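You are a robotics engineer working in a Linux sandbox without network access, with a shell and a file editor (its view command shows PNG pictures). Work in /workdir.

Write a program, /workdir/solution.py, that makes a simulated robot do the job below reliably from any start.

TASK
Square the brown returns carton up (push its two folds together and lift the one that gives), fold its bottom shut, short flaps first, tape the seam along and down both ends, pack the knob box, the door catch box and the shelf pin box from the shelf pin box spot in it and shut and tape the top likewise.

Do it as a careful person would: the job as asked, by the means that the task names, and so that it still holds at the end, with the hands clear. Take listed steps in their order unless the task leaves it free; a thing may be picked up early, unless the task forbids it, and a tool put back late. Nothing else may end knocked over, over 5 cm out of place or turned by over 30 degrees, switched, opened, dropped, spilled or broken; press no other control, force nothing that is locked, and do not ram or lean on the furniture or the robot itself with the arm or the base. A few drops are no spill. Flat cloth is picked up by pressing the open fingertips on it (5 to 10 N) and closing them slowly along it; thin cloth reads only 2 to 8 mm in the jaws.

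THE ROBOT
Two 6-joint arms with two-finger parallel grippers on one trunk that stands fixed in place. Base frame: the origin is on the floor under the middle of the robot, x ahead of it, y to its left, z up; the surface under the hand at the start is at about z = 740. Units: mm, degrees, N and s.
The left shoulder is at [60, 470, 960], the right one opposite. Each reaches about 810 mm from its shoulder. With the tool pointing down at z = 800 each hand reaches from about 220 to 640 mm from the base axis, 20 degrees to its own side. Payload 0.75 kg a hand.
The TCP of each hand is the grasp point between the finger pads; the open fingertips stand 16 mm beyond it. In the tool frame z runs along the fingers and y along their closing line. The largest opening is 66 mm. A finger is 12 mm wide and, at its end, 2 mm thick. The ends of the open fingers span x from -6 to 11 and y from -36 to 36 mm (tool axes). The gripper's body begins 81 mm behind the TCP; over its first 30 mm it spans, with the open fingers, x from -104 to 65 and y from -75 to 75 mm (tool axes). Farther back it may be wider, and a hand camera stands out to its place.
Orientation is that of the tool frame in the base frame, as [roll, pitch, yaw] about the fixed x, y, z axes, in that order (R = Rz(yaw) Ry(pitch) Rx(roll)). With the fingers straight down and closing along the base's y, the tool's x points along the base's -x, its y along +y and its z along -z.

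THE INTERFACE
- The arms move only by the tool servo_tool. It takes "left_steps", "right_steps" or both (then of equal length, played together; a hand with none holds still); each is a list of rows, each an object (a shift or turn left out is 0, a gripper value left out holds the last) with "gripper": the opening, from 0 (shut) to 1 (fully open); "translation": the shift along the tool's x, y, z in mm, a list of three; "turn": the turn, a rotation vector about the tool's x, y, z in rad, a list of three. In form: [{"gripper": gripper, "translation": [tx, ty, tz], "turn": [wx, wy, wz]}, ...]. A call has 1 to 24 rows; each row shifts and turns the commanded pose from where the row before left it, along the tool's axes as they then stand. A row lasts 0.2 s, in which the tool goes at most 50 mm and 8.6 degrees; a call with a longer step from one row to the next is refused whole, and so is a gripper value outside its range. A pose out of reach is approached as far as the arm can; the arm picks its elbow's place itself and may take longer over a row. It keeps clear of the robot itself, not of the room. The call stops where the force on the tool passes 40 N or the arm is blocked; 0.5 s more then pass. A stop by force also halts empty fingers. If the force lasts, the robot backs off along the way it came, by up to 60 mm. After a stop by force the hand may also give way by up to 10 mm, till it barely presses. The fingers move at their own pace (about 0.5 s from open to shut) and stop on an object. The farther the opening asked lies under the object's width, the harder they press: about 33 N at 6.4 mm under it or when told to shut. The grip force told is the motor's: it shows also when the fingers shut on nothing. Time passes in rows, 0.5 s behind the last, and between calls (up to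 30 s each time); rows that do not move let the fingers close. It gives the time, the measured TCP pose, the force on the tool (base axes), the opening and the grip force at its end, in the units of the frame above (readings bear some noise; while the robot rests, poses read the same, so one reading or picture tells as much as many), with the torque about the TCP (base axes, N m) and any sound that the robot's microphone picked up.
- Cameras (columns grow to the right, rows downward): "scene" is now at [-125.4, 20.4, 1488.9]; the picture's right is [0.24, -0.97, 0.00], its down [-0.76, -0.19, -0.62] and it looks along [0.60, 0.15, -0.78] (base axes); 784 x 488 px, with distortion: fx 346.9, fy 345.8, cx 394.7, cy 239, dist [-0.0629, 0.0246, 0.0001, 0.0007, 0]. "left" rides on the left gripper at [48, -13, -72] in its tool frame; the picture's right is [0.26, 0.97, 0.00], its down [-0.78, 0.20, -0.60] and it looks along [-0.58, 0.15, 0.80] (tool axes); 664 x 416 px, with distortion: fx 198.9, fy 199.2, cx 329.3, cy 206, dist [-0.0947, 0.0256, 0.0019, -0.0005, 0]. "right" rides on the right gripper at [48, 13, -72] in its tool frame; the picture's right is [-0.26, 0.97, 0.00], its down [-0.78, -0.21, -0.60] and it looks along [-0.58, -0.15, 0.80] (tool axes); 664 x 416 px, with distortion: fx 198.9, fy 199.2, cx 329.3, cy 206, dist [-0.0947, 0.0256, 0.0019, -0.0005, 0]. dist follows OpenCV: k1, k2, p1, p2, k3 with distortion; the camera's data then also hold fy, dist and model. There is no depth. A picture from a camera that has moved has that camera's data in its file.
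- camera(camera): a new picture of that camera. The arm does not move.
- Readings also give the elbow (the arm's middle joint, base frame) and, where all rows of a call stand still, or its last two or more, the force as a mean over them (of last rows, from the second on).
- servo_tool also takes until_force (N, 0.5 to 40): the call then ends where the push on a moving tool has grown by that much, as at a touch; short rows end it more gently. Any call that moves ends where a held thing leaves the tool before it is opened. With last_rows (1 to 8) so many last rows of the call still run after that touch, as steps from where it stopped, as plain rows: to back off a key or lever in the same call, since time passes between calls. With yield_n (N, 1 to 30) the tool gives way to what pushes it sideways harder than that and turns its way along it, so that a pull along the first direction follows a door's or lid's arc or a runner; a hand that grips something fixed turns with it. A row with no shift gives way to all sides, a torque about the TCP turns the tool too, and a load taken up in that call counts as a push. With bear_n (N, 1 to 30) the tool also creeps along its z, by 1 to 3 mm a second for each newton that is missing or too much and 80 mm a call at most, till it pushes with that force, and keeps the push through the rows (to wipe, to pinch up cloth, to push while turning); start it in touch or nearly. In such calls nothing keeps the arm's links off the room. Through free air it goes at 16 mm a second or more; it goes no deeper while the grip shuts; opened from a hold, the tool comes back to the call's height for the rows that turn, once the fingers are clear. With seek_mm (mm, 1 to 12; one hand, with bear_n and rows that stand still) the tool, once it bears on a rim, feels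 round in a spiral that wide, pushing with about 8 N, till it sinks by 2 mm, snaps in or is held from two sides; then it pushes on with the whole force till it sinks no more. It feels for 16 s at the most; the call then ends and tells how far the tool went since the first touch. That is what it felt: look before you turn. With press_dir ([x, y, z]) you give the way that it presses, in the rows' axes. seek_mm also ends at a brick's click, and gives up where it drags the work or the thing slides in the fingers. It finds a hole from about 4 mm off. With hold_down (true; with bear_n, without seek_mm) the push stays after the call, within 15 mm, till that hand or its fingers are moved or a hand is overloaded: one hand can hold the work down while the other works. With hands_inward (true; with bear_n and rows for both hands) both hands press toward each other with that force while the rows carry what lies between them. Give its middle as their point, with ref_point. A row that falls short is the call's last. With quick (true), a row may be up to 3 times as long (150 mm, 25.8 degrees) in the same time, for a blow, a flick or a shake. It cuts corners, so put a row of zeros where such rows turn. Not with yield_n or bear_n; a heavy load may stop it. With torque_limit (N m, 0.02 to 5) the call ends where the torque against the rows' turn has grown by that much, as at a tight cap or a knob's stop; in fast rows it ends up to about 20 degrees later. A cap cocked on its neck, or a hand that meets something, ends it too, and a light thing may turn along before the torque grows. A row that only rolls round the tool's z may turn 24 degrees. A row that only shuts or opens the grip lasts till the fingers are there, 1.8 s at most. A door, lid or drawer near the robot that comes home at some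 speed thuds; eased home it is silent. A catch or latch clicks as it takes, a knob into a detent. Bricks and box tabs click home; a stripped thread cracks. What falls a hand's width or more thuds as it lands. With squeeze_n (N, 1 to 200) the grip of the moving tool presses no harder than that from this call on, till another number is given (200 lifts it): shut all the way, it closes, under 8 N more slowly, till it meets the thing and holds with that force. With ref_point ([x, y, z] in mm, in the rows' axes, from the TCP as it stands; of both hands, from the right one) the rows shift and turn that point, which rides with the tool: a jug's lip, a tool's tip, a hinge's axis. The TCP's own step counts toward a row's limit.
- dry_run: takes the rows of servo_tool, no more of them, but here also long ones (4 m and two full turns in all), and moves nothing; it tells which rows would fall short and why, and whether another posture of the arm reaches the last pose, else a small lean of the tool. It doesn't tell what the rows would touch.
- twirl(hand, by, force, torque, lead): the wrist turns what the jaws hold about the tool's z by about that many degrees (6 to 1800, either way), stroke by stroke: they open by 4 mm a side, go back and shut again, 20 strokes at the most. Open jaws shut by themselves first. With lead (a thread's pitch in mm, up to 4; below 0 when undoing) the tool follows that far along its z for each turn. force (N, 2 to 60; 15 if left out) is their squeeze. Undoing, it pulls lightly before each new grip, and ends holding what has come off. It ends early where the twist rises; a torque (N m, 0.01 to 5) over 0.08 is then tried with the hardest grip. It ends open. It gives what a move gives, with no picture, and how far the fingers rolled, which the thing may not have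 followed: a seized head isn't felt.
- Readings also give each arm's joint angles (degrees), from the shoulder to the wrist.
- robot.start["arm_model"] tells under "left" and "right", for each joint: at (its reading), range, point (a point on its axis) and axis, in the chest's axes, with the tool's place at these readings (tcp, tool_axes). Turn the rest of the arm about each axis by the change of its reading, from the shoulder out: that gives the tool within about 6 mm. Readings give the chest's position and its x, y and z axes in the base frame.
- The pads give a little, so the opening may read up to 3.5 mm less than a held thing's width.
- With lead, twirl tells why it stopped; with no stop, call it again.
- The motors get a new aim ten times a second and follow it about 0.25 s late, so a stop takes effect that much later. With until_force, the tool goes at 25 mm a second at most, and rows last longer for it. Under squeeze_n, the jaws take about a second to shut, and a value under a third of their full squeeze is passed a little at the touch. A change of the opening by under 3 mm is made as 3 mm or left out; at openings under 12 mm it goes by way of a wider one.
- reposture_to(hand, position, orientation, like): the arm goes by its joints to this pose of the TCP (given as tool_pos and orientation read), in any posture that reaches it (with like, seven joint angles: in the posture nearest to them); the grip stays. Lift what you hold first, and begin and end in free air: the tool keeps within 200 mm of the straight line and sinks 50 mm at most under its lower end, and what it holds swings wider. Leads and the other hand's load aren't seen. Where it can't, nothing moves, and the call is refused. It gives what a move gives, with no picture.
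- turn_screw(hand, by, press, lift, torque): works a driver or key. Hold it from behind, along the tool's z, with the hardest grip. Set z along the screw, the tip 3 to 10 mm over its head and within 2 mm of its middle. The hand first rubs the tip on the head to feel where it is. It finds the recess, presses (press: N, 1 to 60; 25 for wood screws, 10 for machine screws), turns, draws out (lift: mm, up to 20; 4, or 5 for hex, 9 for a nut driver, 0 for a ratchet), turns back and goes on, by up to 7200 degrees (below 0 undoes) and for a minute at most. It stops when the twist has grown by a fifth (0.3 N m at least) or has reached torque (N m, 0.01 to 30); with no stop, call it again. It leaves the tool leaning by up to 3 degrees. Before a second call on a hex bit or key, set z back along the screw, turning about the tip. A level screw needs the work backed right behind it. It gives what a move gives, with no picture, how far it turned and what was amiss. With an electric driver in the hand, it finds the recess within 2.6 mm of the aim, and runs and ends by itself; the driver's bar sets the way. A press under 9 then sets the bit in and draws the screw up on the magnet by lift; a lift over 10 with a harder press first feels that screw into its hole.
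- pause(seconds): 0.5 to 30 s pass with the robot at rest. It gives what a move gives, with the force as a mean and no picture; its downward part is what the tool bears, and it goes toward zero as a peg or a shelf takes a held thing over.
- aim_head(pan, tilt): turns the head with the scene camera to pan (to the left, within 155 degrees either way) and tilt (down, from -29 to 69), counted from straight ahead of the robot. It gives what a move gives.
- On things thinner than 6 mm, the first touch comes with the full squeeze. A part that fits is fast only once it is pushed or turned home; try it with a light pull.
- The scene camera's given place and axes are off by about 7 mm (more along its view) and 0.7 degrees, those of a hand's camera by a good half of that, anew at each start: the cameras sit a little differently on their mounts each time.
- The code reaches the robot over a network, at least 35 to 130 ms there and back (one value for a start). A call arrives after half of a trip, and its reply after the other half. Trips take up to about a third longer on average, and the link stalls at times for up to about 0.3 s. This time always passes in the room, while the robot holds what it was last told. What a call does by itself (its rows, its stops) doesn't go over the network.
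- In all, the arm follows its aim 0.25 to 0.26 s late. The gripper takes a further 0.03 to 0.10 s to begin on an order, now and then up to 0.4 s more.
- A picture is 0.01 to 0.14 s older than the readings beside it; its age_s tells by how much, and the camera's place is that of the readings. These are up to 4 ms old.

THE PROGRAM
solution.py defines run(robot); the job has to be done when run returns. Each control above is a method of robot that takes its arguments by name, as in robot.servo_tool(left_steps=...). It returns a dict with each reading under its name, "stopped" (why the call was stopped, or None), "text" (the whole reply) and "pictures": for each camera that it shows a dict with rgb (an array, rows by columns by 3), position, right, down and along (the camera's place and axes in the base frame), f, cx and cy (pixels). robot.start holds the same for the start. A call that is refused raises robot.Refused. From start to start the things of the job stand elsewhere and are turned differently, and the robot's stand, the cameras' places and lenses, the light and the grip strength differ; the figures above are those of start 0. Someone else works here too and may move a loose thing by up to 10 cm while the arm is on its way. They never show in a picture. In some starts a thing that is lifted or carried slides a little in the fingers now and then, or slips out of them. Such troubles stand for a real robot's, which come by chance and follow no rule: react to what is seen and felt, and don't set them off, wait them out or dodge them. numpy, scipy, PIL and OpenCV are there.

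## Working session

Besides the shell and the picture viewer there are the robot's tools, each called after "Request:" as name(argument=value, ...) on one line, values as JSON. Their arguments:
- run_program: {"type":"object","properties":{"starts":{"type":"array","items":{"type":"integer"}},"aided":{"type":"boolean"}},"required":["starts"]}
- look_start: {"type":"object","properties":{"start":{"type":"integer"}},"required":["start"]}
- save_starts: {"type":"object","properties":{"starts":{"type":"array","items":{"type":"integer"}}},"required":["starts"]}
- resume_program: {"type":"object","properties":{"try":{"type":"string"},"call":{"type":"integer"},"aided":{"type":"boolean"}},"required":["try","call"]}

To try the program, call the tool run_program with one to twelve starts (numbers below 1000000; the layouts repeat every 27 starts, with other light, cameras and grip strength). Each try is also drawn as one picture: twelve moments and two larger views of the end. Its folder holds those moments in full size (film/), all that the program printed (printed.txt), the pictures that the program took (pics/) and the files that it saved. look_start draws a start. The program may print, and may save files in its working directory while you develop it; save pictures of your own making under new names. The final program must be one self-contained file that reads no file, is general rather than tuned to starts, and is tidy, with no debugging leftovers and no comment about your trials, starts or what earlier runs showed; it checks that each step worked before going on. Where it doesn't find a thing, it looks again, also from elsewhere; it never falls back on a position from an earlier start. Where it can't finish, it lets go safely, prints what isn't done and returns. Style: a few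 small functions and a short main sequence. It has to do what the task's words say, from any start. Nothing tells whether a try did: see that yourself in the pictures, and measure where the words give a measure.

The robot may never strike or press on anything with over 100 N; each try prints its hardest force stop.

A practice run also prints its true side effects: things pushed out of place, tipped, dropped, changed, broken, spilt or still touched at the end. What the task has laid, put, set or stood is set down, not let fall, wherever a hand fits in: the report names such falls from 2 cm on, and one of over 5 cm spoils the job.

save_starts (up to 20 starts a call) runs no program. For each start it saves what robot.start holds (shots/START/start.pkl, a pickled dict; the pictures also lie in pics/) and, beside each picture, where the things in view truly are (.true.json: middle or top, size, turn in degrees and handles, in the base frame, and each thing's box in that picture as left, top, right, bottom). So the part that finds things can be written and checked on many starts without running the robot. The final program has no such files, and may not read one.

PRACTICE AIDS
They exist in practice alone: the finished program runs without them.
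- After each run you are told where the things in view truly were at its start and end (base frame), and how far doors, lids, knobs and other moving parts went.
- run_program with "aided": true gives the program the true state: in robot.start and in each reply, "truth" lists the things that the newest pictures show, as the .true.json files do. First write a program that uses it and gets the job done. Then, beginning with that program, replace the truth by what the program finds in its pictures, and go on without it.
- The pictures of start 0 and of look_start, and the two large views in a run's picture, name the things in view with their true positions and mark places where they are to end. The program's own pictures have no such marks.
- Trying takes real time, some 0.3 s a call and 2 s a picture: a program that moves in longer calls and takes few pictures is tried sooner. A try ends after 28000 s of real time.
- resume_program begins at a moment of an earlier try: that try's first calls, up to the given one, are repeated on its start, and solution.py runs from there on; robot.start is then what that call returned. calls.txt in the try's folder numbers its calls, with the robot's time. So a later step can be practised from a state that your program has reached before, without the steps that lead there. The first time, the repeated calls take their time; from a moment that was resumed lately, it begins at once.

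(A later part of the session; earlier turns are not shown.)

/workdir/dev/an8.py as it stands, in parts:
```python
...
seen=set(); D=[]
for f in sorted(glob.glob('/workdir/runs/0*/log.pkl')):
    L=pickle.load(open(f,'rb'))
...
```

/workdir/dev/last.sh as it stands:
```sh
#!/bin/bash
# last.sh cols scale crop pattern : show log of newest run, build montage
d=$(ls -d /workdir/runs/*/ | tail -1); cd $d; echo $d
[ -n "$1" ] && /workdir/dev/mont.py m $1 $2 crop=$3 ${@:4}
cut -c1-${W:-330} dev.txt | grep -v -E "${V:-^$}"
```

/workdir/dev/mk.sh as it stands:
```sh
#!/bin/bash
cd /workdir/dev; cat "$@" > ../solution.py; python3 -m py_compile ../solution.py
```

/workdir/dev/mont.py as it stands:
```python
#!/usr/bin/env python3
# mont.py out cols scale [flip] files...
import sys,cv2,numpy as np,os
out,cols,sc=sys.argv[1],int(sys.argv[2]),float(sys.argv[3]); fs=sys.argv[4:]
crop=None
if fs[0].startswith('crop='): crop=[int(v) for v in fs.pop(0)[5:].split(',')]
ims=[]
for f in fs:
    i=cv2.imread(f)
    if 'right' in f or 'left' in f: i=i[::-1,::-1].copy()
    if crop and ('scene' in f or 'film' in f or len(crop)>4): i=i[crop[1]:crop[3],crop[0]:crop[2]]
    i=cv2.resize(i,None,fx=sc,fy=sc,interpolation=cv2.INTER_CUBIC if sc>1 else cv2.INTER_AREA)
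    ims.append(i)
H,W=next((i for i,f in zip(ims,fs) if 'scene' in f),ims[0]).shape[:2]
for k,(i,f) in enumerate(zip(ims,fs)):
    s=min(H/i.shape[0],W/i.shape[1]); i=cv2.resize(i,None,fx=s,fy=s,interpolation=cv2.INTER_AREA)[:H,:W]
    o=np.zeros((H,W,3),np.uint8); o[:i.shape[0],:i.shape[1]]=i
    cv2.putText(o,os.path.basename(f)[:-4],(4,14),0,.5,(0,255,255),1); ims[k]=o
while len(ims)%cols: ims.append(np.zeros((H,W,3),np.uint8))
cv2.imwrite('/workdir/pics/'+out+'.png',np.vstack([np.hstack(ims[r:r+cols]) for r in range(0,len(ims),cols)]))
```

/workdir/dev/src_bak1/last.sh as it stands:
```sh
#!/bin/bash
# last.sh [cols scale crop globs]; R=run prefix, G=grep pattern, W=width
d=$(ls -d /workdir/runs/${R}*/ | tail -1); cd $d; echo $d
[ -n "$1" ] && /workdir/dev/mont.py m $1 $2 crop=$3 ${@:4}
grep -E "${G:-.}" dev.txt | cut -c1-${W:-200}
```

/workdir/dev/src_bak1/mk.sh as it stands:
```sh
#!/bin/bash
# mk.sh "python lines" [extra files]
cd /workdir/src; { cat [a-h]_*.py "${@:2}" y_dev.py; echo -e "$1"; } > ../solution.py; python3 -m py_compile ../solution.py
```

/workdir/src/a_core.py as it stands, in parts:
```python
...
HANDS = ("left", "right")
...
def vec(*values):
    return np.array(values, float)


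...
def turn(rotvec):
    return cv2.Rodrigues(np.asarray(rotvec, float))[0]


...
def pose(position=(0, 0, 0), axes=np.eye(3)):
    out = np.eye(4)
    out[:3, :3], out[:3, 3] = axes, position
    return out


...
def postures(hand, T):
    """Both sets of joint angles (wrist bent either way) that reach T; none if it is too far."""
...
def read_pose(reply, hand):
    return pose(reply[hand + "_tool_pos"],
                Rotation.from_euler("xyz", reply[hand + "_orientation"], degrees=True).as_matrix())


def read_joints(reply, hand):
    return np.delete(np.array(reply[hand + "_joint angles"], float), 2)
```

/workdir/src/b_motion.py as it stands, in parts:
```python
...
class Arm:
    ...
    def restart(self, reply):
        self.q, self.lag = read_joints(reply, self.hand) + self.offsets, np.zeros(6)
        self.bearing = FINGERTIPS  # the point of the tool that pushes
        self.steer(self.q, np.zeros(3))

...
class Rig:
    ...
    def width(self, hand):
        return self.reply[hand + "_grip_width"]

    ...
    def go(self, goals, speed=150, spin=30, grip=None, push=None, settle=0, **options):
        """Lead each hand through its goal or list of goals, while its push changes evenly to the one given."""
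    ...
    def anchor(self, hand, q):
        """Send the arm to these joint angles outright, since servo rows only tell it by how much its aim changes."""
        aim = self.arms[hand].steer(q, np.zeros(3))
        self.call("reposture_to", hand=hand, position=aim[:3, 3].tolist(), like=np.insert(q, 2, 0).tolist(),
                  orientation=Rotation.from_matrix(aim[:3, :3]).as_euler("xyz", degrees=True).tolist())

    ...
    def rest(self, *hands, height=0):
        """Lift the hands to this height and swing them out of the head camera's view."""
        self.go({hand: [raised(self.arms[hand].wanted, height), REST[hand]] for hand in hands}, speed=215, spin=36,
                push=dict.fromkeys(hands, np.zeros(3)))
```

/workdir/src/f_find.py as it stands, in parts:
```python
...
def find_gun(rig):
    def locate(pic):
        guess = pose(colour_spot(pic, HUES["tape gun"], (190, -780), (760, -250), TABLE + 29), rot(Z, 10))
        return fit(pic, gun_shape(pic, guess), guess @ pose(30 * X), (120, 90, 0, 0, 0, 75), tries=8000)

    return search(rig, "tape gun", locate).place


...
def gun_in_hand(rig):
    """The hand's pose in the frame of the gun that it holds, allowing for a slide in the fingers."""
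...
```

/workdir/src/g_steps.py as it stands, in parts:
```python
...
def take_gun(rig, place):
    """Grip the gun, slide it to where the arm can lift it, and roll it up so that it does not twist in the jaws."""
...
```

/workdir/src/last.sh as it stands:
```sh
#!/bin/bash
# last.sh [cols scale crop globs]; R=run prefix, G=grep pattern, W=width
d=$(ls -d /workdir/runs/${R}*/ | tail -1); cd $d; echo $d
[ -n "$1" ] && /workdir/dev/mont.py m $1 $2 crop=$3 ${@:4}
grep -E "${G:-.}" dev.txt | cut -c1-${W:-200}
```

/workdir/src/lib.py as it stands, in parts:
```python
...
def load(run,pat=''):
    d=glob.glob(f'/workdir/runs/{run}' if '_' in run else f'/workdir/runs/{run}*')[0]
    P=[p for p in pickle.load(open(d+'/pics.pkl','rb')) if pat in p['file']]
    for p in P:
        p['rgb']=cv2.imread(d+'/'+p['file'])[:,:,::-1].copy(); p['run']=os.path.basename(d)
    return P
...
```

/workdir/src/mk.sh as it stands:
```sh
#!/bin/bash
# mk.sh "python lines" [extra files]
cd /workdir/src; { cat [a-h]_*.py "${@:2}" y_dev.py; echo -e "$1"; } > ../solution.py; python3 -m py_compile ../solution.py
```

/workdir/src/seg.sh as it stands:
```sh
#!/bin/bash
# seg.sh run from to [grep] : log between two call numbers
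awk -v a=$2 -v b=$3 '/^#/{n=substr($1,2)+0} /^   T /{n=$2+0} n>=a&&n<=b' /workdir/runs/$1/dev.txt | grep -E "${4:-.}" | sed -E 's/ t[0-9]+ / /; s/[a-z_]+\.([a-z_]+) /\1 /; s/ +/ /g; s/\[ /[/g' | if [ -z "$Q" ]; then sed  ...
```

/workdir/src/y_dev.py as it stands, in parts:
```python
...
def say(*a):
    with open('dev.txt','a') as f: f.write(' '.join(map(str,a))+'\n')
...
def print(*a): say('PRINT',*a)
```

```bash
cd /workdir/src; cat > /tmp/t.py <<'E'
from lib import *
L=pickle.load(open('/workdir/runs/050_start19/log.pkl','rb'))
for n,name,k,r in L:
    if 486<=n<=494 and 'right_steps' in k:
        print(n,len(k['right_steps']),r['t'],read_joints(r,'right'),[str(v)[:700] for a,v in r.items() if 'out of reach' in a or 'right joints allow' in a])
for run in sorted(glob.glob('/workdir/runs/04[4-9]*')+glob.glob('/workdir/runs/05*')):
    try: L=pickle.load(open(run+'/log.pkl','rb'))
    except Exception: continue
    q=None
    for n,name,k,r in L:
        if 'right_steps' in k:
            p=read_joints(r,'right')
            if q is not None and p[4]*q[4]<0: print(run[14:],n,len(k['right_steps']),q.round(),p.round(),round(r['t']-t,1),[str(v)[:100] for a,v in r.items() if 'out of reach' in a])
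            q=p
        t=r.get('t',0)
    try: print('   offsets',pickle.load(open(run+'/ck_tape1.pkl','rb'))['arms']['right']['offsets'])
    except Exception: pass
E
./py /tmp/t.py
```

```text
487 10 1251.1 [  94.6   26.5   67.9   85.3  -52.1 -128.3] ['[300.0, -40.0]']
492 24 1264.7 [ 12.4  -9.2  90.2  19.5 -10.9  41.6] ['[130.0, -220.0]']
493 24 1266.8 [-5.2 -9.5 90.9 50.5 -3.3 40.8] ["row 6 (row 6: the arm can't take that pose from this posture; short by 6.0 mm and 2.0 degrees)", '[160.0, -220.0]']
494 15 1267.6 [-5.4 -9.5 90.9 68.7 -2.7 23. ] ["row 1 (row 1: the arm can't take that pose from this posture; short by 6.0 mm and 6.0 degrees)", '[170.0, -200.0]']
046_start25 157 11 [ -9.  -3. 100.  18.  20. 106.] [ -9.  -5. 100.  -2. -19.  98.] 2.8 []
046_start25 188 24 [  2.  -6. 101.  -3. -20.  79.] [-14.   2.  98.  62.  32. 123.] 5.3 []
   offsets [-0.7   0.24 -0.46  1.89  1.26 -0.52]
047_start25 157 11 [ -9.  -3. 101.  18.  20. 106.] [ -9.  -5. 101.  -2. -19.  99.] 2.8 []
047_start25 208 24 [  2.  -6. 101.  -3. -20.  79.] [-14.   2.  98.  62.  33. 124.] 5.3 []
   offsets [-0.7   0.24 -0.46  1.89  1.26 -0.52]
049_start12 205 11 [ -8.  -2. 100.  17.  19. 106.] [ -8.  -4. 101.  -4. -20.  99.] 2.9 []
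049_start12 260 24 [  3.  -6. 100.  -3. -20.  77.] [-13.   3.  96.  60.  33. 123.] 5.4 []
   offsets [-1.31 -0.28 -0.18  3.36  1.36 -0.52]
049_start25 201 10 [ -9.  -3. 100.  14.  20. 104.] [ -9.  -5. 100.  -2. -20.  99.] 2.6 []
049_start25 235 24 [ -9.  -4. 100.  -3.  -9. 101.] [-24.  10.  90.  73.  68. 130.] 5.3 []
   offsets [-1.11 -0.17  0.02  1.55  1.47 -0.36]
050_start19 209 11 [ -9.  -2. 100.  20.  20. 103.] [ -9.  -5. 100.  -2. -19.  97.] 3.0 []
050_start19 264 24 [  6.  -6. 100.  -4. -19.  71.] [-11.   1.  97.  61.  26. 119.] 5.4 []
050_start19 438 11 [ -9.  -3.  99.  20.  20. 102.] [ -9.  -5.  99.  -2. -20.  97.] 2.8 []
   offsets [-0.93  0.02  0.09  0.46  0.31  2.41]
050_start2 251 10 [-10.  -4. 100.  16.  20. 103.] [-10.  -6. 100.   2. -20.  96.] 2.6 []
050_start2 308 10 [-10.  -6.  99.  12.  -1.  86.] [-15.  33.  15.   7.  45.  94.] 2.5 ['row 9 (row 9: the arm is stretched; short by 9.0 mm and 0.0 degrees)']
050_start2 317 23 [-13.  23.  53. -22.   1. 122.] [ -23.    3.  132.   17. -104.   14.] 693.6 ['row 18 (row 18: joint 5 at its end (1 is at the shoulder); short by 23.0 mm and 7.0 degrees)']
050_start2 356 17 [  14.  -30.  158.   19. -104.  -42.] [39. 24. 67.  2. 64. -1.] 872.2 []
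   offsets [ 0.36  0.41  0.07 -2.2   0.31  1.64]
```

```bash
cd /workdir/src; cat > /tmp/t.py <<'E'
from lib import *
for run in sorted(glob.glob('/workdir/runs/0*')):
    try: L=pickle.load(open(run+'/log.pkl','rb'))
    except Exception: continue
    q={}
    try:
      for n,name,k,r in L:
        if name=='reposture_to':
            h=k['hand']; p=read_joints(r,h)
            if h in q and np.abs(p-q[h]).max()>15: print(run[14:],n,h[0],q[h].round().astype(int),p.round().astype(int),'like',np.delete(k.get('like',[0]*7),2).round().astype(int),round(r['t']-t,1),r[h+'_grip_width'],(r['stopped'] or '')[:60])
        if 'right_joint angles' in r: q={h:read_joints(r,h) for h in HANDS}
        t=r.get('t',0)
    except Exception as e: print(run,repr(e))
E
./py /tmp/t.py | cut -c1-190; grep -h -i "refused" /workdir/runs/*/dev.txt | cut -c1-330 | sort | uniq | head -8
```

```text
049_start0 41 l [ 57  12  88   9  70 -24] [ -2 -22 112   4  69   4] like [  0 -22 112   0  70   0] 1.9 65.9 
049_start0 166 l [ 17   1 107  36  64  11] [ -2 -22 112   4  69   4] like [  0 -22 112   0  70   0] 1.4 0.0 
049_start0 170 r [34  7 95 23 63 28] [-25 -22 112   0  67   0] like [-25 -22 112   0  70   0] 1.9 0.0 
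049_start25 231 l [60 23 77 -7 47  9] [  0 -22 112   0  71  -3] like [  0 -22 112   0  70   0] 1.9 39.7 
049_start25 382 l [ 37  42  42  30  66 128] [ -1 -23 112   0  71  -3] like [  0 -22 112   0  70   0] 2.5 0.0 
049_start25 386 r [52  1 97 -9 50 13] [-24 -22 112  -1  69   0] like [-25 -22 112   0  70   0] 2.2 0.0 
050_start0 198 l [ 36  39  55  36  54 128] [ -1 -22 112   3  70   5] like [  0 -22 112   0  70   0] 3.5 0.0 
050_start0 200 r [ 51   5 100  -7  40  14] [-25 -22 112   0  67   0] like [-25 -22 112   0  70   0] 2.3 0.0 
050_start2 351 l [11 -8 79 -4 90 -6] [  2 -23 112  -6  70  -1] like [  0 -22 112   0  70   0] 1.4 0.0 
050_start2 352 r [  14  -30  159   19 -105  -42] [-26 -22 112   2  70  -2] like [-25 -22 112   0  70   0] 4.2 0.0 
050_start2 402 l [ 11  28  64   5  88 -83] [  2 -23 112  -6  70  -1] like [  0 -22 112   0  70   0] 1.8 65.9 
050_start2 479 l [ 12  10  93   6  76 -83] [  2 -23 112  -7  70   0] like [  0 -22 112   0  70   0] 1.8 55.8 
050_start2 524 l [ 62  32  72 -14  47  13] [  2 -23 112  -6  70  -1] like [  0 -22 112   0  70   0] 2.0 65.9 
050_start26 56 l [ 14  18  79   4  74 -15] [  0 -22 111   1  72   0] like [  0 -22 112   0  70   0] 1.6 66.0 
050_start26 82 l [ 14  17  81   3  67 -13] [  0 -22 111   1  73   0] like [  0 -22 112   0  70   0] 1.6 66.0 
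Refused: it found no way there; nothing moved
```

```bash
cd /workdir/runs; f=$(grep -l "found no way" */dev.txt); echo $f; for g in $f; do tail -16 $g | cut -c1-200; grep -n -B3 -A3 "reposture\|\.flip(\|\.jump(" $(dirname $g)/solution.py | cut -c1-170 | head -70; done; grep -c reposture_to */calls.txt | grep -v ':[02]$' | tr '\n' ' '
```

```text
034_start25/dev.txt
    for q in ((-25,10,90,75,70,130),(-10,0,100,60,15,120),(-5,5,100,-55,-35,70)): jq(g,'right',*q,push=2.5*Z); g.pic('scene','j'); inhand(g)
                                                                                  ~~^^^^^^^^^^^^^^^^^^^^^^^^^
  File "solution.py", line 296, in jq
    def jq(g,h,*q,**k): g.jump(h,chain(h,q)[0],int(q[4]<0),**k)
                        ~~~~~~^^^^^^^^^^^^^^^^^^^^^^^^^^^^^^^^^
  File "solution.py", line 175, in jump
    r=s.call('reposture_to',hand=h,position=a.aim[:3,3].tolist(),orientation=Rotation.from_matrix(a.aim[:3,:3]).as_euler('xyz',degrees=True).tolist(),like=np.insert(q,2,0).tolist())
  File "solution.py", line 159, in call
    r=getattr(s.robot,name)(**k); s.n+=1
           ~~~~~~~~~~~~^^
Refused: it found no way there; nothing moved

172-        q=read_joints(s.r,h); return chain(h,q+s.arm[h].err(q))[0]
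173-    def jump(s,h,T,flip=0,tag='jump',push=0*Z):
174-        a=s.arm[h]; q=postures(h,T)[flip]; a.lag=np.sign(q-a.q); a.q=q; a.row(T,push)
175:        r=s.call('reposture_to',hand=h,position=a.aim[:3,3].tolist(),orientation=Rotation.from_matrix(a.aim[:3,:3]).as_euler('xyz',degrees=True).tolist(),like=np.inse
176-        s.report([h],tag)
177-    def go(s, speed=150, spin=28, grip=None, tag='', settle=0, push={}, **k):
178-        paths={h:k.pop(h) for h in HANDS if h in k}
--
293-def onflap(H,out,a,r,R,off=3):
294-    c,s=np.cos(np.radians(a)),np.sin(np.radians(a))
295-    return tip(H+r*(c*Z-s*out)+off*(c*out+s*Z),R)
296:def jq(g,h,*q,**k): g.jump(h,chain(h,q)[0],int(q[4]<0),**k)
297-SIG=140; GOAL=(395,-78)
298-def main(g):
299-    cal25(g); g.resume('027',107); snap(g,'s')
--
308-    R={'left':leaning(v+1.1*s,40),'right':leaning(v,-35)}
309-    F=lambda a,off=5,r=58:{h:onflap(H[h],side(h)*v,a,r,R[h],off) for h in HANDS}
310-    g.go(right=W(g,'right',(-20,-60,0)))
311:    for h,T in F(0,40).items(): g.jump(h,shifted(T,20*Z))
312-    g.go(**F(0,30),grip=0)
313-    g.go(**paths([F(a) for a in range(0,91,10)]),speed=60)
314-    g.go(**F(90),push={h:-6*Z for h in HANDS},settle=2); g.call('pause',seconds=15)
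--
316-    g.go(left=W(g,'left',(0,60,80)),right=W(g,'right',(80,-200,30)))
317-    C=seen(g,C); s=C[:3,0]; top=C[:3,3]+58*Z
318-    L=lambda z: tip(top+40*s+z*Z,leaning(-s,-35))
319:    g.jump('left',L(90)); g.go(left=L(70),grip=1,settle=2); g.go(left=L(0),speed=40); g.go(left=L(0),push={'left':-14*Z},settle=3); snap(g,'hold')
320-    g.gun=1; C=seen(g,C); s,v=C[:3,:2].T; top=C[:3,3]+53*Z
321-    t=g.truth['red tape gun']; G=pose(t['centre'],rot(Z,t['yaw']))
322:    g.jump('right',shifted(G@GRASP,200*Z))
323-    take_gun(g)
324-    for q in ((-25,10,90,75,70,130),(-10,0,100,60,15,120),(-5,5,100,-55,-35,70)): jq(g,'right',*q,push=2.5*Z); g.pic('scene','j'); inhand(g)
325-    T=lambda a,z,psi: gun_at(top+a*s+z*Z,s,psi)@GRASP
011_start25/calls.txt:12 012_start25/calls.txt:6 013_start25/calls.txt:12 014_start25/calls.txt:18 015_start25/calls.txt:4 016_start25/calls.txt:4 017_start25/calls.txt:5 018_start25/calls.txt:5 019_start25/calls.txt:5 020_start25/calls.txt:9 021_start25/calls.txt:9 022_start25/calls.txt:10 023_start25/calls.txt:9 024_start25/calls.txt:10 025_start25/calls.txt:4 026_start25/calls.txt:6 027_start25/calls.txt:6 028_start25/calls.txt:9 029_start25/calls.txt:9 030_start25/calls.txt:9 031_start25/calls.txt:9 032_start25/calls.txt:9 033_start25/calls.txt:9 034_start25/calls.txt:12 035_start25/calls.txt:12 036_start25/calls.txt:12 037_start25/calls.txt:14 038_start25/calls.txt:13 049_start0/calls.txt:6 049_start12/calls.txt:16 049_start25/calls.txt:9 050_start0/calls.txt:6 050_start2/calls.txt:11 050_start26/calls.txt:6 050_start5/calls.txt:4 
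```

```bash
cd /workdir/runs; for r in 034 035 036 037 038; do echo "-- $r"; grep -E "jump" ${r}_start25/dev.txt | grep -E " r" | cut -c1-150 | tail -7; done; grep -n "def wrist_pass\|def flip_wrist\|def flip" -A7 038_start25/solution.py | cut -c1-200
```

```text
-- 034
#118 t187.3 jump r p[ 314 -180 1021] e[0.5 0.4 2.1] a[ 0.2 -0.3  0.1] F[5 6 2] g39.4 q[ 49 -14 120  -1  38   0] L4.3
#131 t222.7 jump r p[ 378 -576  978] e[ 1.8 -0.8 -0.1] a[-0.3 -0.   0.1] F[-7  2 -3] g0.0 q[-18  -2 109  -2  72 152] L5.1
#136 t237.3 jump r p[ 559 -503 1127] e[ 1.4 -0.9 -6. ] a[0.3 1.1 0. ] F[11 -6 -3] g21.8 q[-25  11  90  73  69 131] L7.0
#138 t239.3 jump r p[ 602 -519 1144] e[ 2.   0.8 -5.2] a[-0.6  0.3  0.4] F[10 -3 -4] g21.8 q[-10   1 100  60  13 118] L6.6
-- 035
-- 036
-- 037
#209 t340.7 jump r p[ 559 -217  950] e[-0.6  0.6  1.2] a[-0.  -0.4  0.4] F[-12  -3   0] g66.1 q[  9  39  71  60  74 123] L9.3
-- 038
#188 t341.4 jump r p[ 560 -216  950] e[0.1 0.7 1.3] a[-0.  -0.2  0.2] F[-12  -3   1] g65.8 q[  9  39  71  60  74 124] L9.3
```

```bash
cd /workdir/src; Q=1 ./seg.sh 050_start19 476 493 '^#|!!|roller' | cut -c1-150; echo; Q=1 ./seg.sh 050_start2 284 312 '^#|!!|roller' | cut -c1-150
```

```text
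 roller [132.7 0.4 -0. ] 143
#477 roll r p[177 143 911] e[1 -10 -3] a1 F[-1 -14 9] g21.6 q[95 48 85 60 -64 -120] L9.7
 !! 477 {'right hand out of reach, approached as far as the arm can': "row 14 (row 14: the arm would meet the robot's body; short by 6.0 mm and 2.0 de
 roller [134.7 2.2 -5.1] 168
#479 roll r p[189 133 912] e[4 -11 -2] a2 F[-9 17 1] g23.4 q[93 47 89 58 -65 -116] L9.5
 !! 479 {'heard': 'rip'}
 roller [134.9 -2.7 -33.6] 159
#481 roll r p[192 130 910] e[-2 -3 11] a7 F[-11 12 5] g23.2 q[93 47 89 58 -65 -113] L9.5
 !! 481 {'right hand out of reach, approached as far as the arm can': "row 2 (row 2: the arm would meet the robot's body; short by 6.0 mm and 1.0 degr
 roller [134.5 -1.1 -39.3] 157
#483 roll r p[205 118 949] e[-6 4 5] a8 F[1 10 -11] g23.6 q[91 39 94 58 -62 -99] L9.1
 !! 483 {'heard': 'rip'}
 roller [158.6 -5.2 -46.7] 139
#485 roll r p[183 141 989] e[-13 10 4] a7 F[1 3 -10] g23.6 q[94 38 87 64 -59 -87] L9.4
 !! 485 {'heard': 'snap'}
 roller [250.1 -3.8 -41.9] 118
#487 roll r p[177 149 1180] e[-29 29 5] a7 F[0 3 -9] g23.6 q[95 26 68 85 -52 -128] L9.1
 roller [244.6 -5.6 157.7] 123
#489 nudge l p[438 -10 910] e[1 2 -4] a0 F[-1 2 -4] g0.0 q[39 50 50 41 76 -88] L10.3
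#490 nudge l p[438 290 972] e[1 2 -3] a0 F[10 -2 -1] g0.0 q[7 19 91 38 89 -118] L7.1
#491 rest l p[372 473 1073] e[1 3 0] a1 F[8 -1 5] g0.0 q[-1 -22 112 -1 72 -4] L3.2
 !! 493 {'right hand out of reach, approached as far as the arm can': "row 6 (row 6: the arm can't take that pose from this posture; short by 6.0 mm a

 roller [101. 2.1 12.3] 103
#285 stay l p[452 -11 944] e[1 -1 -3] a1 F[-9 9 15] g0.0 q[40 53 38 36 81 -82] L10.5
#286 roll r p[302 39 1119] e[-4 5 -12] a1 F[-3 -7 -2] g21.6 q[77 11 102 66 -43 -74] L7.3
 roller [131.6 6.1 3.7] 106
#288 roll r p[233 125 1078] e[1 2 -12] a1 F[0 -13 -4] g21.6 q[88 28 84 74 -53 -113] L8.9
 roller [141.2 5.2 5.5] 139
#290 roll r p[199 166 985] e[1 0 -13] a1 F[1 -13 -1] g21.6 q[92 44 76 72 -59 -135] L9.9
 roller [138.1 7.4 -10.5] 168
#292 roll r p[215 153 975] e[9 -3 -22] a2 F[-5 20 -8] g24.5 q[90 42 80 70 -59 -132] L9.8
 !! 292 {'heard': 'rip'}
 roller [135.6 -0.9 -49. ] 158
#294 roll r p[230 140 961] e[14 -5 -21] a3 F[-2 16 -9] g24.1 q[88 42 83 68 -59 -119] L9.6
 roller [135.2 1.1 -88.9] 148
#296 roll r p[235 127 1007] e[4 1 -20] a2 F[0 13 -9] g24.1 q[87 34 88 68 -56 -103] L9.2
 roller [164.6 0.3 -79.1] 131
#298 roll r p[217 146 1050] e[0 3 -18] a1 F[0 0 -9] g22.7 q[89 33 80 74 -54 -93] L9.4
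 !! 298 {'heard': 'snap'}
 roller [239.2 1.5 -58. ] 115
#300 roll r p[227 137 1158] e[0 5 -17] a1 F[-1 0 -9] g22.7 q[88 26 72 86 -50 -118] L9.0
 roller [207.9 0.4 55.9] 120
#302 nudge l p[447 -11 999] e[-3 -2 2] a1 F[15 -13 3] g0.0 q[41 46 40 36 80 -79] L10.2
#303 nudge l p[449 291 1054] e[-2 0 -3] a0 F[11 -3 1] g0.0 q[8 16 80 36 95 -110] L7.1
#304 rest l p[372 471 1075] e[1 1 2] a1 F[7 -1 4] g0.0 q[1 -23 112 -6 70 -1] L3.2
 !! 306 {'right hand out of reach, approached as far as the arm can': "row 8 (row 8: the arm can't take that pose from this posture; short by 19.0 mm 
#307 put_gun r p[583 -560 1232] e[208 67 234] a147 F[-4 2 -5] g21.6 q[-10 -6 99 12 -1 86] L6.0
 !! 307 {'right hand out of reach, approached as far as the arm can': "row 1 (row 1: the arm can't take that pose from this posture; short by 6.0 mm a
#308 put_gun r p[681 -621 1361] e[307 6 557] a145 F[-7 3 -8] g21.6 q[-15 33 15 7 45 94] L9.1
 !! 308 {'right hand out of reach, approached as far as the arm can': 'row 9 (row 9: the arm is stretched; short by 9.0 mm and 0.0 degrees)'}
#309 put_gun r p[707 -620 1331] e[309 -37 553] a119 F[12 2 0] g21.6 q[-13 25 50 -17 2 116] L9.2
 !! 309 {'right hand out of reach, approached as far as the arm can': "row 7 (row 7: the arm can't take that pose from this posture; short by 4.0 mm a
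#310 stay r p[707 -622 1330] e[309 -38 552] a119 F[6 0 -3] g65.9 q[-13 25 50 -21 2 120] L9.2
 !! 311 {'right hand out of reach, approached as far as the arm can': 'row 1 (row 1: joint 6 at its end (1 is at the shoulder); short by 19.0 mm and 1
#312 rest r p[706 -619 1321] e[364 -18 248] a117 F[17 2 -2] g65.9 q[-13 24 53 -23 1 122] L9.1
 !! 312 {'right hand out of reach, approached as far as the arm can': "row 1 (row 1: the arm can't take that pose from this posture; short by 8.0 mm a
```

```bash
cd /workdir/src; cat > /tmp/x_flip.py <<'E'


def flip_test(rig):
    rig.rest(*HANDS)
    for a,b in (((-10,-5,100,0,20,100),(-10,-5,100,0,-20,100)),((-10,0,100,60,15,120),(-5,5,100,-55,-35,70)),((-25,10,90,75,70,130),(-10,-5,100,0,-20,100)),((-10,-5,100,0,8,100),(-10,-5,100,0,-8,100))):
        try:
            rig.anchor('right',vec(*a))
            for q in (b,a,b,a): rig.anchor('right',vec(*q))
        except Trouble as e: say('TROUBLE',e)
E
./mk.sh "PLAN=lambda:[('t','t',flip_test,lambda r:True)]" /tmp/x_flip.py; Q=1 ./seg.sh 050_start2 244 283 '^#|!!|roller|fit' | cut -c1-130
```

```text
#244 hover r p[397 -582 869] e[-1 1 -1] a0 F[0 -1 4] g65.9 q[-19 10 116 2 54 163] L5.9
 fit confirm [446 -569 769] -3.0 [] d1/0 s815 q1.47
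 fit confirm [446 -569 769] -2.9 [] d1/0 s816 q1.48
#246 take_gun r p[395 -582 779] e[-3 2 1] a1 F[2 -2 3] g65.9 q[-19 22 119 2 38 164] L6.4
#247 stay r p[395 -582 778] e[-3 2 0] a1 F[3 -1 10] g21.6 q[-19 22 120 2 38 164] L6.4
#248 take_gun r p[372 -628 797] e[-3 -1 -1] a1 F[-6 6 0] g21.6 q[-47 42 97 38 86 118] L7.6
#249 take_gun r p[373 -628 998] e[-2 -1 -1] a1 F[0 1 -9] g21.6 q[-47 20 90 41 108 135] L6.9
#251 take_gun r p[578 -557 1287] e[0 4 -1] a2 F[9 -3 -1] g21.6 q[-10 -6 100 2 -20 96] L6.0
 fit confirm [410 -81 740] 129.0 [0 90 90 90 90] d2/0 s347 q1.08
 fit confirm [410 -81 740] 129.0 [0 90 90 90 90] d2/0 s347 q1.08
#253 tape_seam r p[584 -308 1115] e[0 2 0] a0 F[2 0 0] g21.6 q[5 8 108 -54 -42 76] L7.0
 fit gun_in_hand [587 -297 1063] 133.4 [] d3/2 s1487 q1.70
#255 roll r p[596 -323 1070] e[0 1 -1] a1 F[2 1 0] g21.6 q[3 14 109 -51 -47 80] L7.4
 roller [-165.3 2.2 18.6] 51
#257 roll r p[613 -347 949] e[1 -3 -1] a1 F[-8 1 -1] g21.6 q[-1 31 109 -45 -60 85] L8.2
 roller [-160.7 3.3 -45.7] 31
#259 roll r p[598 -328 943] e[-3 4 -8] a1 F[14 -7 -10] g21.6 q[2 31 112 -42 -61 83] L8.1
 !! 259 {'heard': 'rip'}
 roller [-136.5 5.1 -51.9] 31
#261 roll r p[604 -328 959] e[-3 9 -7] a2 F[2 -5 -12] g22.3 q[2 29 111 -44 -59 94] L8.1
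 !! 261 {'heard': 'rip'}
 roller [-135.8 4. -23.1] 27
#263 roll r p[613 -345 977] e[1 -1 -7] a1 F[-1 0 -11] g21.6 q[0 27 109 -46 -57 94] L8.1
 roller [-154.5 3. -5.5] 27
#265 roll r p[581 -305 1097] e[2 0 -5] a1 F[0 -1 -10] g21.6 q[6 9 110 -52 -43 77] L7.0
 roller [-155.1 4.6 29.8] 58
#267 roll r p[474 -172 1147] e[0 2 -5] a1 F[5 2 -9] g21.6 q[34 -5 117 -11 -23 0] L5.8
 roller [-119.2 3. 29. ] 101
#269 roll r p[474 -169 1129] e[0 4 -4] a1 F[2 1 12] g21.6 q[34 -4 119 -9 -27 -2] L5.9
 !! 269 {'heard': 'rip'}
 roller [-116.4 2.6 12.3] 100
#271 roll r p[472 -170 1143] e[-1 4 -5] a1 F[0 1 -11] g21.6 q[34 -5 118 -12 -24 1] L5.8
 roller [-114.3 3.5 26.3] 100
#273 roll r p[462 -159 1141] e[-1 1 -3] a0 F[8 4 -2] g21.6 q[37 -5 119 -2 -25 -8] L5.7
 roller [-100.3 5. 24.3] 100
#275 roll r p[462 -158 1128] e[0 3 -5] a1 F[1 0 12] g21.6 q[37 -4 120 -2 -27 -9] L5.8
 !! 275 {'heard': 'rip'}
 roller [-100.4 3.2 12.1] 101
#277 roll r p[447 -139 1128] e[0 2 -5] a2 F[0 -5 10] g21.6 q[41 -4 120 8 -27 -18] L5.8
 !! 277 {'heard': 'rip'}
 roller [-79.6 3.3 11.8] 102
#279 nudge l p[364 -23 995] e[2 2 -3] a0 F[4 -8 -1] g39.2 q[62 22 78 -14 45 13] L8.6
#280 tape_seam l p[451 -10 984] e[1 0 2] a0 F[-7 7 0] g0.0 q[40 48 38 35 81 -80] L10.4
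#281 tape_seam l p[452 -12 950] e[1 -2 3] a1 F[-12 10 -2] g0.0 q[40 52 38 35 80 -82] L10.5
#282 stay l p[452 -11 945] e[1 -1 -3] a1 F[5 -2 19] g0.0 q[40 52 39 36 80 -82] L10.5
#283 roll r p[329 10 1128] e[2 3 -5] a1 F[-1 -9 6] g21.6 q[72 7 106 60 -41 -66] L7.0
 !! 283 {'heard': 'rip, rip, rip, rip, rip'}
```

Request:
run_program(starts=[2], aided=true)

```text
start 2: the program ran to its end; ended at 45 s after 22 calls; force stops 0; side effects: none; picture: runs/051_start2/film.png
truly, at the start (base frame, mm): knob box middle [330.0, 104.0, 759.0], turned -105.0 degrees; brown returns carton inside top [446.0, -164.0, 828.0], turned -116.0 degrees; door catch box middle [437.0, 172.0, 755.0], turned -91.0 degrees; shelf pin box middle [538.0, 114.0, 757.0], turned -101.0 degrees; brown returns carton back bottom flap middle [327.0, -294.0, 752.0], turned to 0.0 degrees (shut 90.0, open 0.0); brown returns carton front bottom flap middle [402.0, -142.0, 742.0], turned to 0.0 degrees (shut 90.0, open 0.0); brown returns carton left bottom flap middle [421.0, -112.0, 749.0], turned to 0.0 degrees (shut 90.0, open 0.0); brown returns carton back wall middle [411.0, -336.0, 752.0], turned to 178.0 degrees (shut 90.0, open 0.0); brown returns carton left wall middle [502.0, -152.0, 749.0], turned to 2.0 degrees (shut 90.0, open 0.0); brown returns carton back top flap middle [495.0, -377.0, 752.0], turned to 0.0 degrees (shut 90.0, open 0.0); brown returns carton front top flap middle [570.0, -225.0, 742.0], turned to 0.0 degrees (shut 90.0, open 0.0); brown returns carton left top flap middle [582.0, -192.0, 749.0], turned to 0.0 degrees (shut 90.0, open 0.0)
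truly, at the end (base frame, mm): knob box middle [330.0, 104.0, 759.0], turned -105.0 degrees; brown returns carton inside top [446.0, -164.0, 828.0], turned -116.0 degrees; door catch box middle [437.0, 172.0, 755.0], turned -91.0 degrees; shelf pin box middle [538.0, 114.0, 757.0], turned -101.0 degrees; red tape gun middle [448.0, -566.0, 769.0], turned -3.0 degrees
truly, parts that move: brown returns carton back bottom flap turns from 90 (shut) to 0 (open) degrees: 0 at the start, 0 to 0 on the way, 0 at the end; brown returns carton front bottom flap turns from 90 (shut) to 0 (open) degrees: 0 at the start, 0 to 0 on the way, 0 at the end; brown returns carton left bottom flap turns from 90 (shut) to 0 (open) degrees: 0 at the start, 0 to 0 on the way, 0 at the end; brown returns carton back wall turns from 90 (shut) to 0 (open) degrees: 178 at the start, 178 to 178 on the way, 178 at the end; brown returns carton left wall turns from 90 (shut) to 0 (open) degrees: 2 at the start, 2 to 2 on the way, 2 at the end; brown returns carton back top flap turns from 90 (shut) to 0 (open) degrees: 0 at the start, 0 to 0 on the way, 0 at the end; brown returns carton front top flap turns from 90 (shut) to 0 (open) degrees: 0 at the start, 0 to 0 on the way, 0 at the end; brown returns carton left top flap turns from 90 (shut) to 0 (open) degrees: 0 at the start, 0 to 0 on the way, 0 at the end
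```

```bash
cd /workdir/src; R=051 ./last.sh
```

```text
/workdir/runs/051_start2/
== t at call 0 cpu 0
#1 t3 flip_test.rest l p[371 467 1074] e[0 -3 1] a1 F[6 -1 5] g65.9 q[1 -22 112 -1 70 1] L3.3
#1 t3 flip_test.rest r p[341 -602 1075] e[-1 0 2] a1 F[6 -3 5] g65.9 q[-25 -22 112 0 70 0] L3.3
#2 t5 flip_test.anchor r p[566 -558 1155] e[1 1 2] a0 F[-10 0 -4] g65.9 q[-10 -5 100 0 20 100] L6.0
#3 t7 flip_test.anchor r p[578 -560 1291] e[1 2 1] a0 F[-7 0 -2] g65.9 q[-10 -5 100 -1 -20 101] L6.1
#4 t8 flip_test.anchor r p[567 -557 1157] e[2 2 3] a1 F[-7 1 -4] g65.9 q[-10 -5 99 0 20 100] L6.0
#5 t10 flip_test.anchor r p[578 -560 1293] e[1 1 3] a1 F[-7 0 -2] g65.9 q[-10 -5 99 0 -20 101] L6.1
#6 t11 flip_test.anchor r p[568 -558 1158] e[2 1 4] a1 F[-4 0 -2] g65.9 q[-10 -5 99 0 20 100] L6.0
#7 t13 flip_test.anchor r p[602 -518 1153] e[2 1 4] a1 F[-4 1 0] g65.9 q[-10 0 99 60 15 120] L6.6
#8 t16 flip_test.anchor r p[617 -423 1202] e[1 1 5] a1 F[-6 0 0] g65.9 q[-5 5 99 -55 -35 70] L7.0
#9 t20 flip_test.anchor r p[601 -520 1158] e[1 -1 9] a1 F[7 0 -1] g65.9 q[-10 0 99 61 15 119] L6.5
#10 t22 flip_test.anchor r p[617 -423 1201] e[1 2 4] a1 F[-6 1 0] g65.9 q[-5 5 99 -55 -35 70] L7.0
#11 t26 flip_test.anchor r p[602 -521 1157] e[2 -2 8] a1 F[6 0 -2] g65.9 q[-10 0 99 61 15 119] L6.6
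#12 t27 flip_test.anchor r p[559 -503 1134] e[1 -1 1] a0 F[-9 5 -3] g65.9 q[-25 10 90 75 70 130] L7.0
#13 t30 flip_test.anchor r p[576 -560 1293] e[-1 1 4] a0 F[8 -3 4] g65.9 q[-10 -5 100 -1 -20 101] L6.0
#14 t33 flip_test.anchor r p[559 -503 1134] e[1 0 0] a0 F[-9 6 -3] g65.9 q[-25 10 90 75 70 130] L7.0
#15 t35 flip_test.anchor r p[576 -560 1293] e[-1 1 4] a1 F[9 -2 3] g65.9 q[-10 -5 100 0 -20 100] L6.0
#16 t38 flip_test.anchor r p[559 -503 1134] e[1 0 1] a0 F[-8 5 -3] g65.9 q[-25 10 90 75 70 130] L7.0
#17 t40 flip_test.anchor r p[578 -561 1197] e[0 1 4] a0 F[10 -2 3] g65.9 q[-10 -5 100 0 8 100] L6.0
#18 t41 flip_test.anchor r p[583 -561 1250] e[-1 1 2] a0 F[7 -2 1] g65.9 q[-10 -5 100 -2 -8 102] L6.1
#19 t42 flip_test.anchor r p[578 -560 1196] e[-1 2 3] a1 F[7 -1 0] g65.9 q[-10 -5 100 1 8 98] L6.0
#20 t43 flip_test.anchor r p[582 -561 1252] e[-1 1 4] a1 F[9 -1 3] g65.9 q[-10 -5 100 -2 -8 101] L6.0
#21 t44 flip_test.anchor r p[577 -560 1195] e[-1 1 2] a1 F[7 -2 0] g65.9 q[-10 -5 100 2 8 97] L6.0
CHECK t True
   T 22 red[448,-566,769]-3/0 kno[330,104,759]-105/0 doo[437,172,755]-91/0 she[538,114,757]-101/0
== finished 22
```

```bash
cd /workdir/src; cat > /tmp/x_flip.py <<'E'


def wrist_pass(rig): return [vec(-25, 10, 90, 75, 70, 130), vec(-10, 0, 100, 60, 20, 120)]
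def flip_test(rig):
    take_gun(rig,find_gun(rig))
    for a,b in (((-10,-5,100,0,20,100),(-10,-5,100,0,-20,100)),((-10,-5,100,0,8,100),(-10,-5,100,0,-8,100)),((-10,-5,100,60,15,40),(-10,-5,100,60,-15,40)),((-10,-5,100,90,15,10),(-10,-5,100,90,-15,10)),((-10,0,100,60,15,120),(-5,5,100,-55,-35,70)),((-25,10,90,75,70,130),(-10,-5,100,0,-20,100))):
        try:
            rig.go({'right':vec(*a)},speed=200,spin=36)
            for q in (b,a,b,a): rig.anchor('right',vec(*q))
            gun_in_hand(rig)
        except Trouble as e:
            say('TROUBLE',e); rig.arms['right'].restart(rig.reply)
            with suppress(Trouble): rig.anchor('right',rig.arms['right'].q)
    rig.put_down.clear()
E
./mk.sh "PLAN=lambda:[('survey',*STEPS[0]),('t','t',flip_test,lambda r:True)]" /tmp/x_flip.py
```

```text
(no output)
```

Request:
run_program(starts=[2], aided=true)

```text
start 2: the program ran to its end; ended at 118 s after 70 calls; force stops 0; side effects: returns gun is still touched; picture: runs/052_start2/film.png
truly, at the start (base frame, mm): knob box middle [330.0, 104.0, 759.0], turned -105.0 degrees; brown returns carton inside top [446.0, -164.0, 828.0], turned -116.0 degrees; door catch box middle [437.0, 172.0, 755.0], turned -91.0 degrees; shelf pin box middle [538.0, 114.0, 757.0], turned -101.0 degrees; brown returns carton back bottom flap middle [327.0, -294.0, 752.0], turned to 0.0 degrees (shut 90.0, open 0.0); brown returns carton front bottom flap middle [402.0, -142.0, 742.0], turned to 0.0 degrees (shut 90.0, open 0.0); brown returns carton left bottom flap middle [421.0, -112.0, 749.0], turned to 0.0 degrees (shut 90.0, open 0.0); brown returns carton back wall middle [411.0, -336.0, 752.0], turned to 178.0 degrees (shut 90.0, open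 0.0); brown returns carton left wall middle [502.0, -152.0, 749.0], turned to 2.0 degrees (shut 90.0, open 0.0); brown returns carton back top flap middle [495.0, -377.0, 752.0], turned to 0.0 degrees (shut 90.0, open 0.0); brown returns carton front top flap middle [570.0, -225.0, 742.0], turned to 0.0 degrees (shut 90.0, open 0.0); brown returns carton left top flap middle [582.0, -192.0, 749.0], turned to 0.0 degrees (shut 90.0, open 0.0)
truly, at the end (base frame, mm): knob box middle [330.0, 104.0, 759.0], turned -105.0 degrees; brown returns carton inside top [446.0, -163.0, 828.0], turned -116.0 degrees; door catch box middle [437.0, 172.0, 755.0], turned -91.0 degrees; shelf pin box middle [538.0, 114.0, 757.0], turned -101.0 degrees; red tape gun middle [592.0, -494.0, 1169.0], turned -24.0 degrees; brown returns carton back top flap middle [494.0, -376.0, 752.0], turned to 0.0 degrees (shut 90.0, open 0.0); brown returns carton back wall middle [410.0, -335.0, 752.0], turned to 178.0 degrees (shut 90.0, open 0.0)
truly, parts that move: brown returns carton back bottom flap turns from 90 (shut) to 0 (open) degrees: 0 at the start, 0 to 0 on the way, 0 at the end; brown returns carton front bottom flap turns from 90 (shut) to 0 (open) degrees: 0 at the start, 0 to 0 on the way, 0 at the end; brown returns carton left bottom flap turns from 90 (shut) to 0 (open) degrees: 0 at the start, 0 to 0 on the way, 0 at the end; brown returns carton back wall turns from 90 (shut) to 0 (open) degrees: 178 at the start, 178 to 178 on the way, 178 at the end; brown returns carton left wall turns from 90 (shut) to 0 (open) degrees: 2 at the start, 2 to 2 on the way, 2 at the end; brown returns carton back top flap turns from 90 (shut) to 0 (open) degrees: 0 at the start,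 0 to 0 on the way, 0 at the end; brown returns carton front top flap turns from 90 (shut) to 0 (open) degrees: 0 at the start, 0 to 0 on the way, 0 at the end; brown returns carton left top flap turns from 90 (shut) to 0 (open) degrees: 0 at the start, 0 to 0 on the way, 0 at the end
```

```bash
cd /workdir/src; Q=1 ./seg.sh 052_start2 32 100 | cut -c1-250
```

```text
#33 hover r p[398 -583 867] e[0 0 -3] a0 F[2 -1 4] g65.9 q[-19 10 115 2 54 162] L6.0
 fit confirm [446 -570 769] -3.1 [] d2/0 s806 q1.46
 fit confirm [446 -570 769] -3.1 [] d2/0 s808 q1.46
#35 take_gun r p[396 -584 777] e[-1 0 -1] a1 F[2 -1 2] g65.9 q[-19 22 119 2 38 163] L6.4
#36 stay r p[396 -584 776] e[-2 0 -2] a0 F[3 -2 8] g21.6 q[-19 23 119 2 38 163] L6.4
#37 take_gun r p[373 -627 796] e[-2 0 -3] a1 F[-6 7 -1] g21.6 q[-47 42 97 39 86 118] L7.6
#38 take_gun r p[373 -630 995] e[-1 -2 -4] a1 F[0 1 -9] g21.6 q[-47 21 90 41 108 135] L6.9
#39 take_gun r p[597 -504 1139] e[1 0 -3] a1 F[12 -4 -3] g21.6 q[-10 0 100 63 20 117] L6.5
#40 flip_test r p[566 -557 1151] e[1 2 -2] a1 F[8 -2 -4] g21.6 q[-10 -5 100 2 19 98] L6.0
#41 anchor r p[578 -559 1285] e[1 2 -4] a2 F[6 -3 -2] g21.6 q[-10 -5 100 1 -20 98] L6.0
#42 anchor r p[565 -558 1150] e[0 1 -3] a2 F[8 -2 -1] g21.6 q[-10 -5 100 2 20 97] L5.9
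#43 anchor r p[579 -559 1283] e[2 2 -6] a2 F[5 -2 -3] g21.6 q[-10 -5 100 2 -20 98] L6.0
#44 anchor r p[565 -558 1151] e[0 1 -3] a2 F[7 -2 -2] g21.6 q[-10 -5 100 2 20 97] L5.9
 fit gun_in_hand [578 -511 1135] 74.9 [] d3/3 s1759 q1.85
#46 flip_test r p[578 -559 1188] e[0 3 -5] a2 F[8 -1 -2] g21.6 q[-10 -5 100 4 8 95] L6.0
#47 anchor r p[584 -561 1243] e[0 1 -6] a2 F[2 0 -4] g21.6 q[-10 -5 100 0 -8 98] L6.0
#48 anchor r p[578 -561 1188] e[-1 1 -5] a2 F[4 0 -4] g21.6 q[-10 -5 100 2 8 97] L6.0
#49 anchor r p[584 -560 1243] e[0 2 -6] a2 F[5 -2 -3] g21.6 q[-10 -5 100 1 -8 98] L6.0
#50 anchor r p[578 -561 1189] e[-1 1 -4] a2 F[3 -1 -5] g21.6 q[-10 -6 100 2 8 97] L6.0
 fit gun_in_hand [594 -514 1174] 76.2 [] d3/2 s1562 q1.80
#52 flip_test r p[581 -515 1190] e[-1 1 -5] a2 F[2 0 -4] g21.6 q[-10 -6 100 60 15 38] L6.0
#53 anchor r p[571 -603 1244] e[0 3 -3] a1 F[6 -1 -3] g21.6 q[-10 -6 100 61 -15 39] L6.0
#54 anchor r p[581 -515 1193] e[-1 2 -2] a1 F[5 0 -3] g21.6 q[-10 -6 100 63 15 36] L6.0
#55 anchor r p[571 -603 1243] e[0 2 -4] a1 F[3 -2 -4] g21.6 q[-10 -6 100 62 -15 38] L6.0
#56 anchor r p[580 -514 1192] e[-1 3 -3] a1 F[1 1 -6] g21.6 q[-10 -6 100 62 15 38] L6.0
 fit gun_in_hand [585 -464 1181] 90.0 [] d2/3 s1546 q1.76
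#58 flip_test r p[584 -506 1217] e[-1 4 -4] a2 F[0 0 -4] g21.6 q[-10 -6 100 91 15 8] L6.0
#59 anchor r p[567 -609 1220] e[0 3 -2] a2 F[6 -1 -2] g21.6 q[-10 -6 100 91 -15 8] L6.0
#60 anchor r p[584 -508 1219] e[-1 2 -2] a1 F[4 -1 -3] g21.6 q[-10 -6 100 93 15 6] L6.0
#61 anchor r p[567 -609 1219] e[0 3 -2] a1 F[4 -1 -4] g21.6 q[-10 -6 100 91 -15 8] L6.0
#62 anchor r p[584 -508 1218] e[-1 2 -3] a1 F[3 0 -3] g21.6 q[-10 -6 100 92 14 7] L6.0
 fit gun_in_hand [589 -458 1208] 92.9 [] d2/2 s1832 q1.91
#64 flip_test r p[600 -516 1141] e[0 3 -8] a1 F[0 0 -2] g21.6 q[-10 0 100 64 15 116] L6.5
TROUBLE reposture_to was refused: it found no way there; nothing moved
#66 anchor r p[600 -516 1140] e[0 1 -1] a0 F[-3 1 -4] g21.6 q[-10 0 100 63 15 116] L6.5
#67 flip_test r p[560 -504 1126] e[2 -2 -7] a1 F[-10 5 -7] g21.6 q[-25 10 90 77 70 128] L7.0
TROUBLE reposture_to was refused: it found no way there; nothing moved
#69 anchor r p[559 -504 1127] e[0 0 1] a0 F[0 0 -2] g21.6 q[-26 10 90 77 70 129] L7.0
CHECK t True
 T 70 red[592,-494,1169]-24/71
== finished 70
```

```bash
cd /workdir/src; cat > /tmp/t.py <<'E'
from lib import *
for run,lo,hi in (('050_start2',249,306),('050_start19',207,266)):
  L=pickle.load(open(f'/workdir/runs/{run}/log.pkl','rb')); print(run)
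  for n,name,k,r in L:
    if name=='reposture_to' and k['hand']=='right': C=pose(k['position'],Rotation.from_euler('xyz',k['orientation'],degrees=True).as_matrix())
    if 'right_steps' in k:
        for row in k['right_steps']: C=C@pose(row['translation'],turn(row['turn']))
        if lo<=n<=hi:
            q=read_joints(r,'right'); qc=min(postures('right',C),key=lambda p:abs(p-q).sum())
            print(n,len(k['right_steps']),round(r['t']-t,1),(q-qc).round(1),(read_pose(r,'right')[:3,3]-C[:3,3]).round(),r.get('heard','')[:9])
    t=r.get('t',0)
L=pickle.load(open(f'/workdir/runs/050_start2/log.pkl','rb')); print(L[285][3].keys())
E
./py /tmp/t.py
```

```text
050_start2Traceback (most recent call last):
  File "/tmp/t.py", line 7, in <module>
    for row in k['right_steps']: C=C@pose(row['translation'],turn(row['turn']))
                                   ^
NameError: name 'C' is not defined
```

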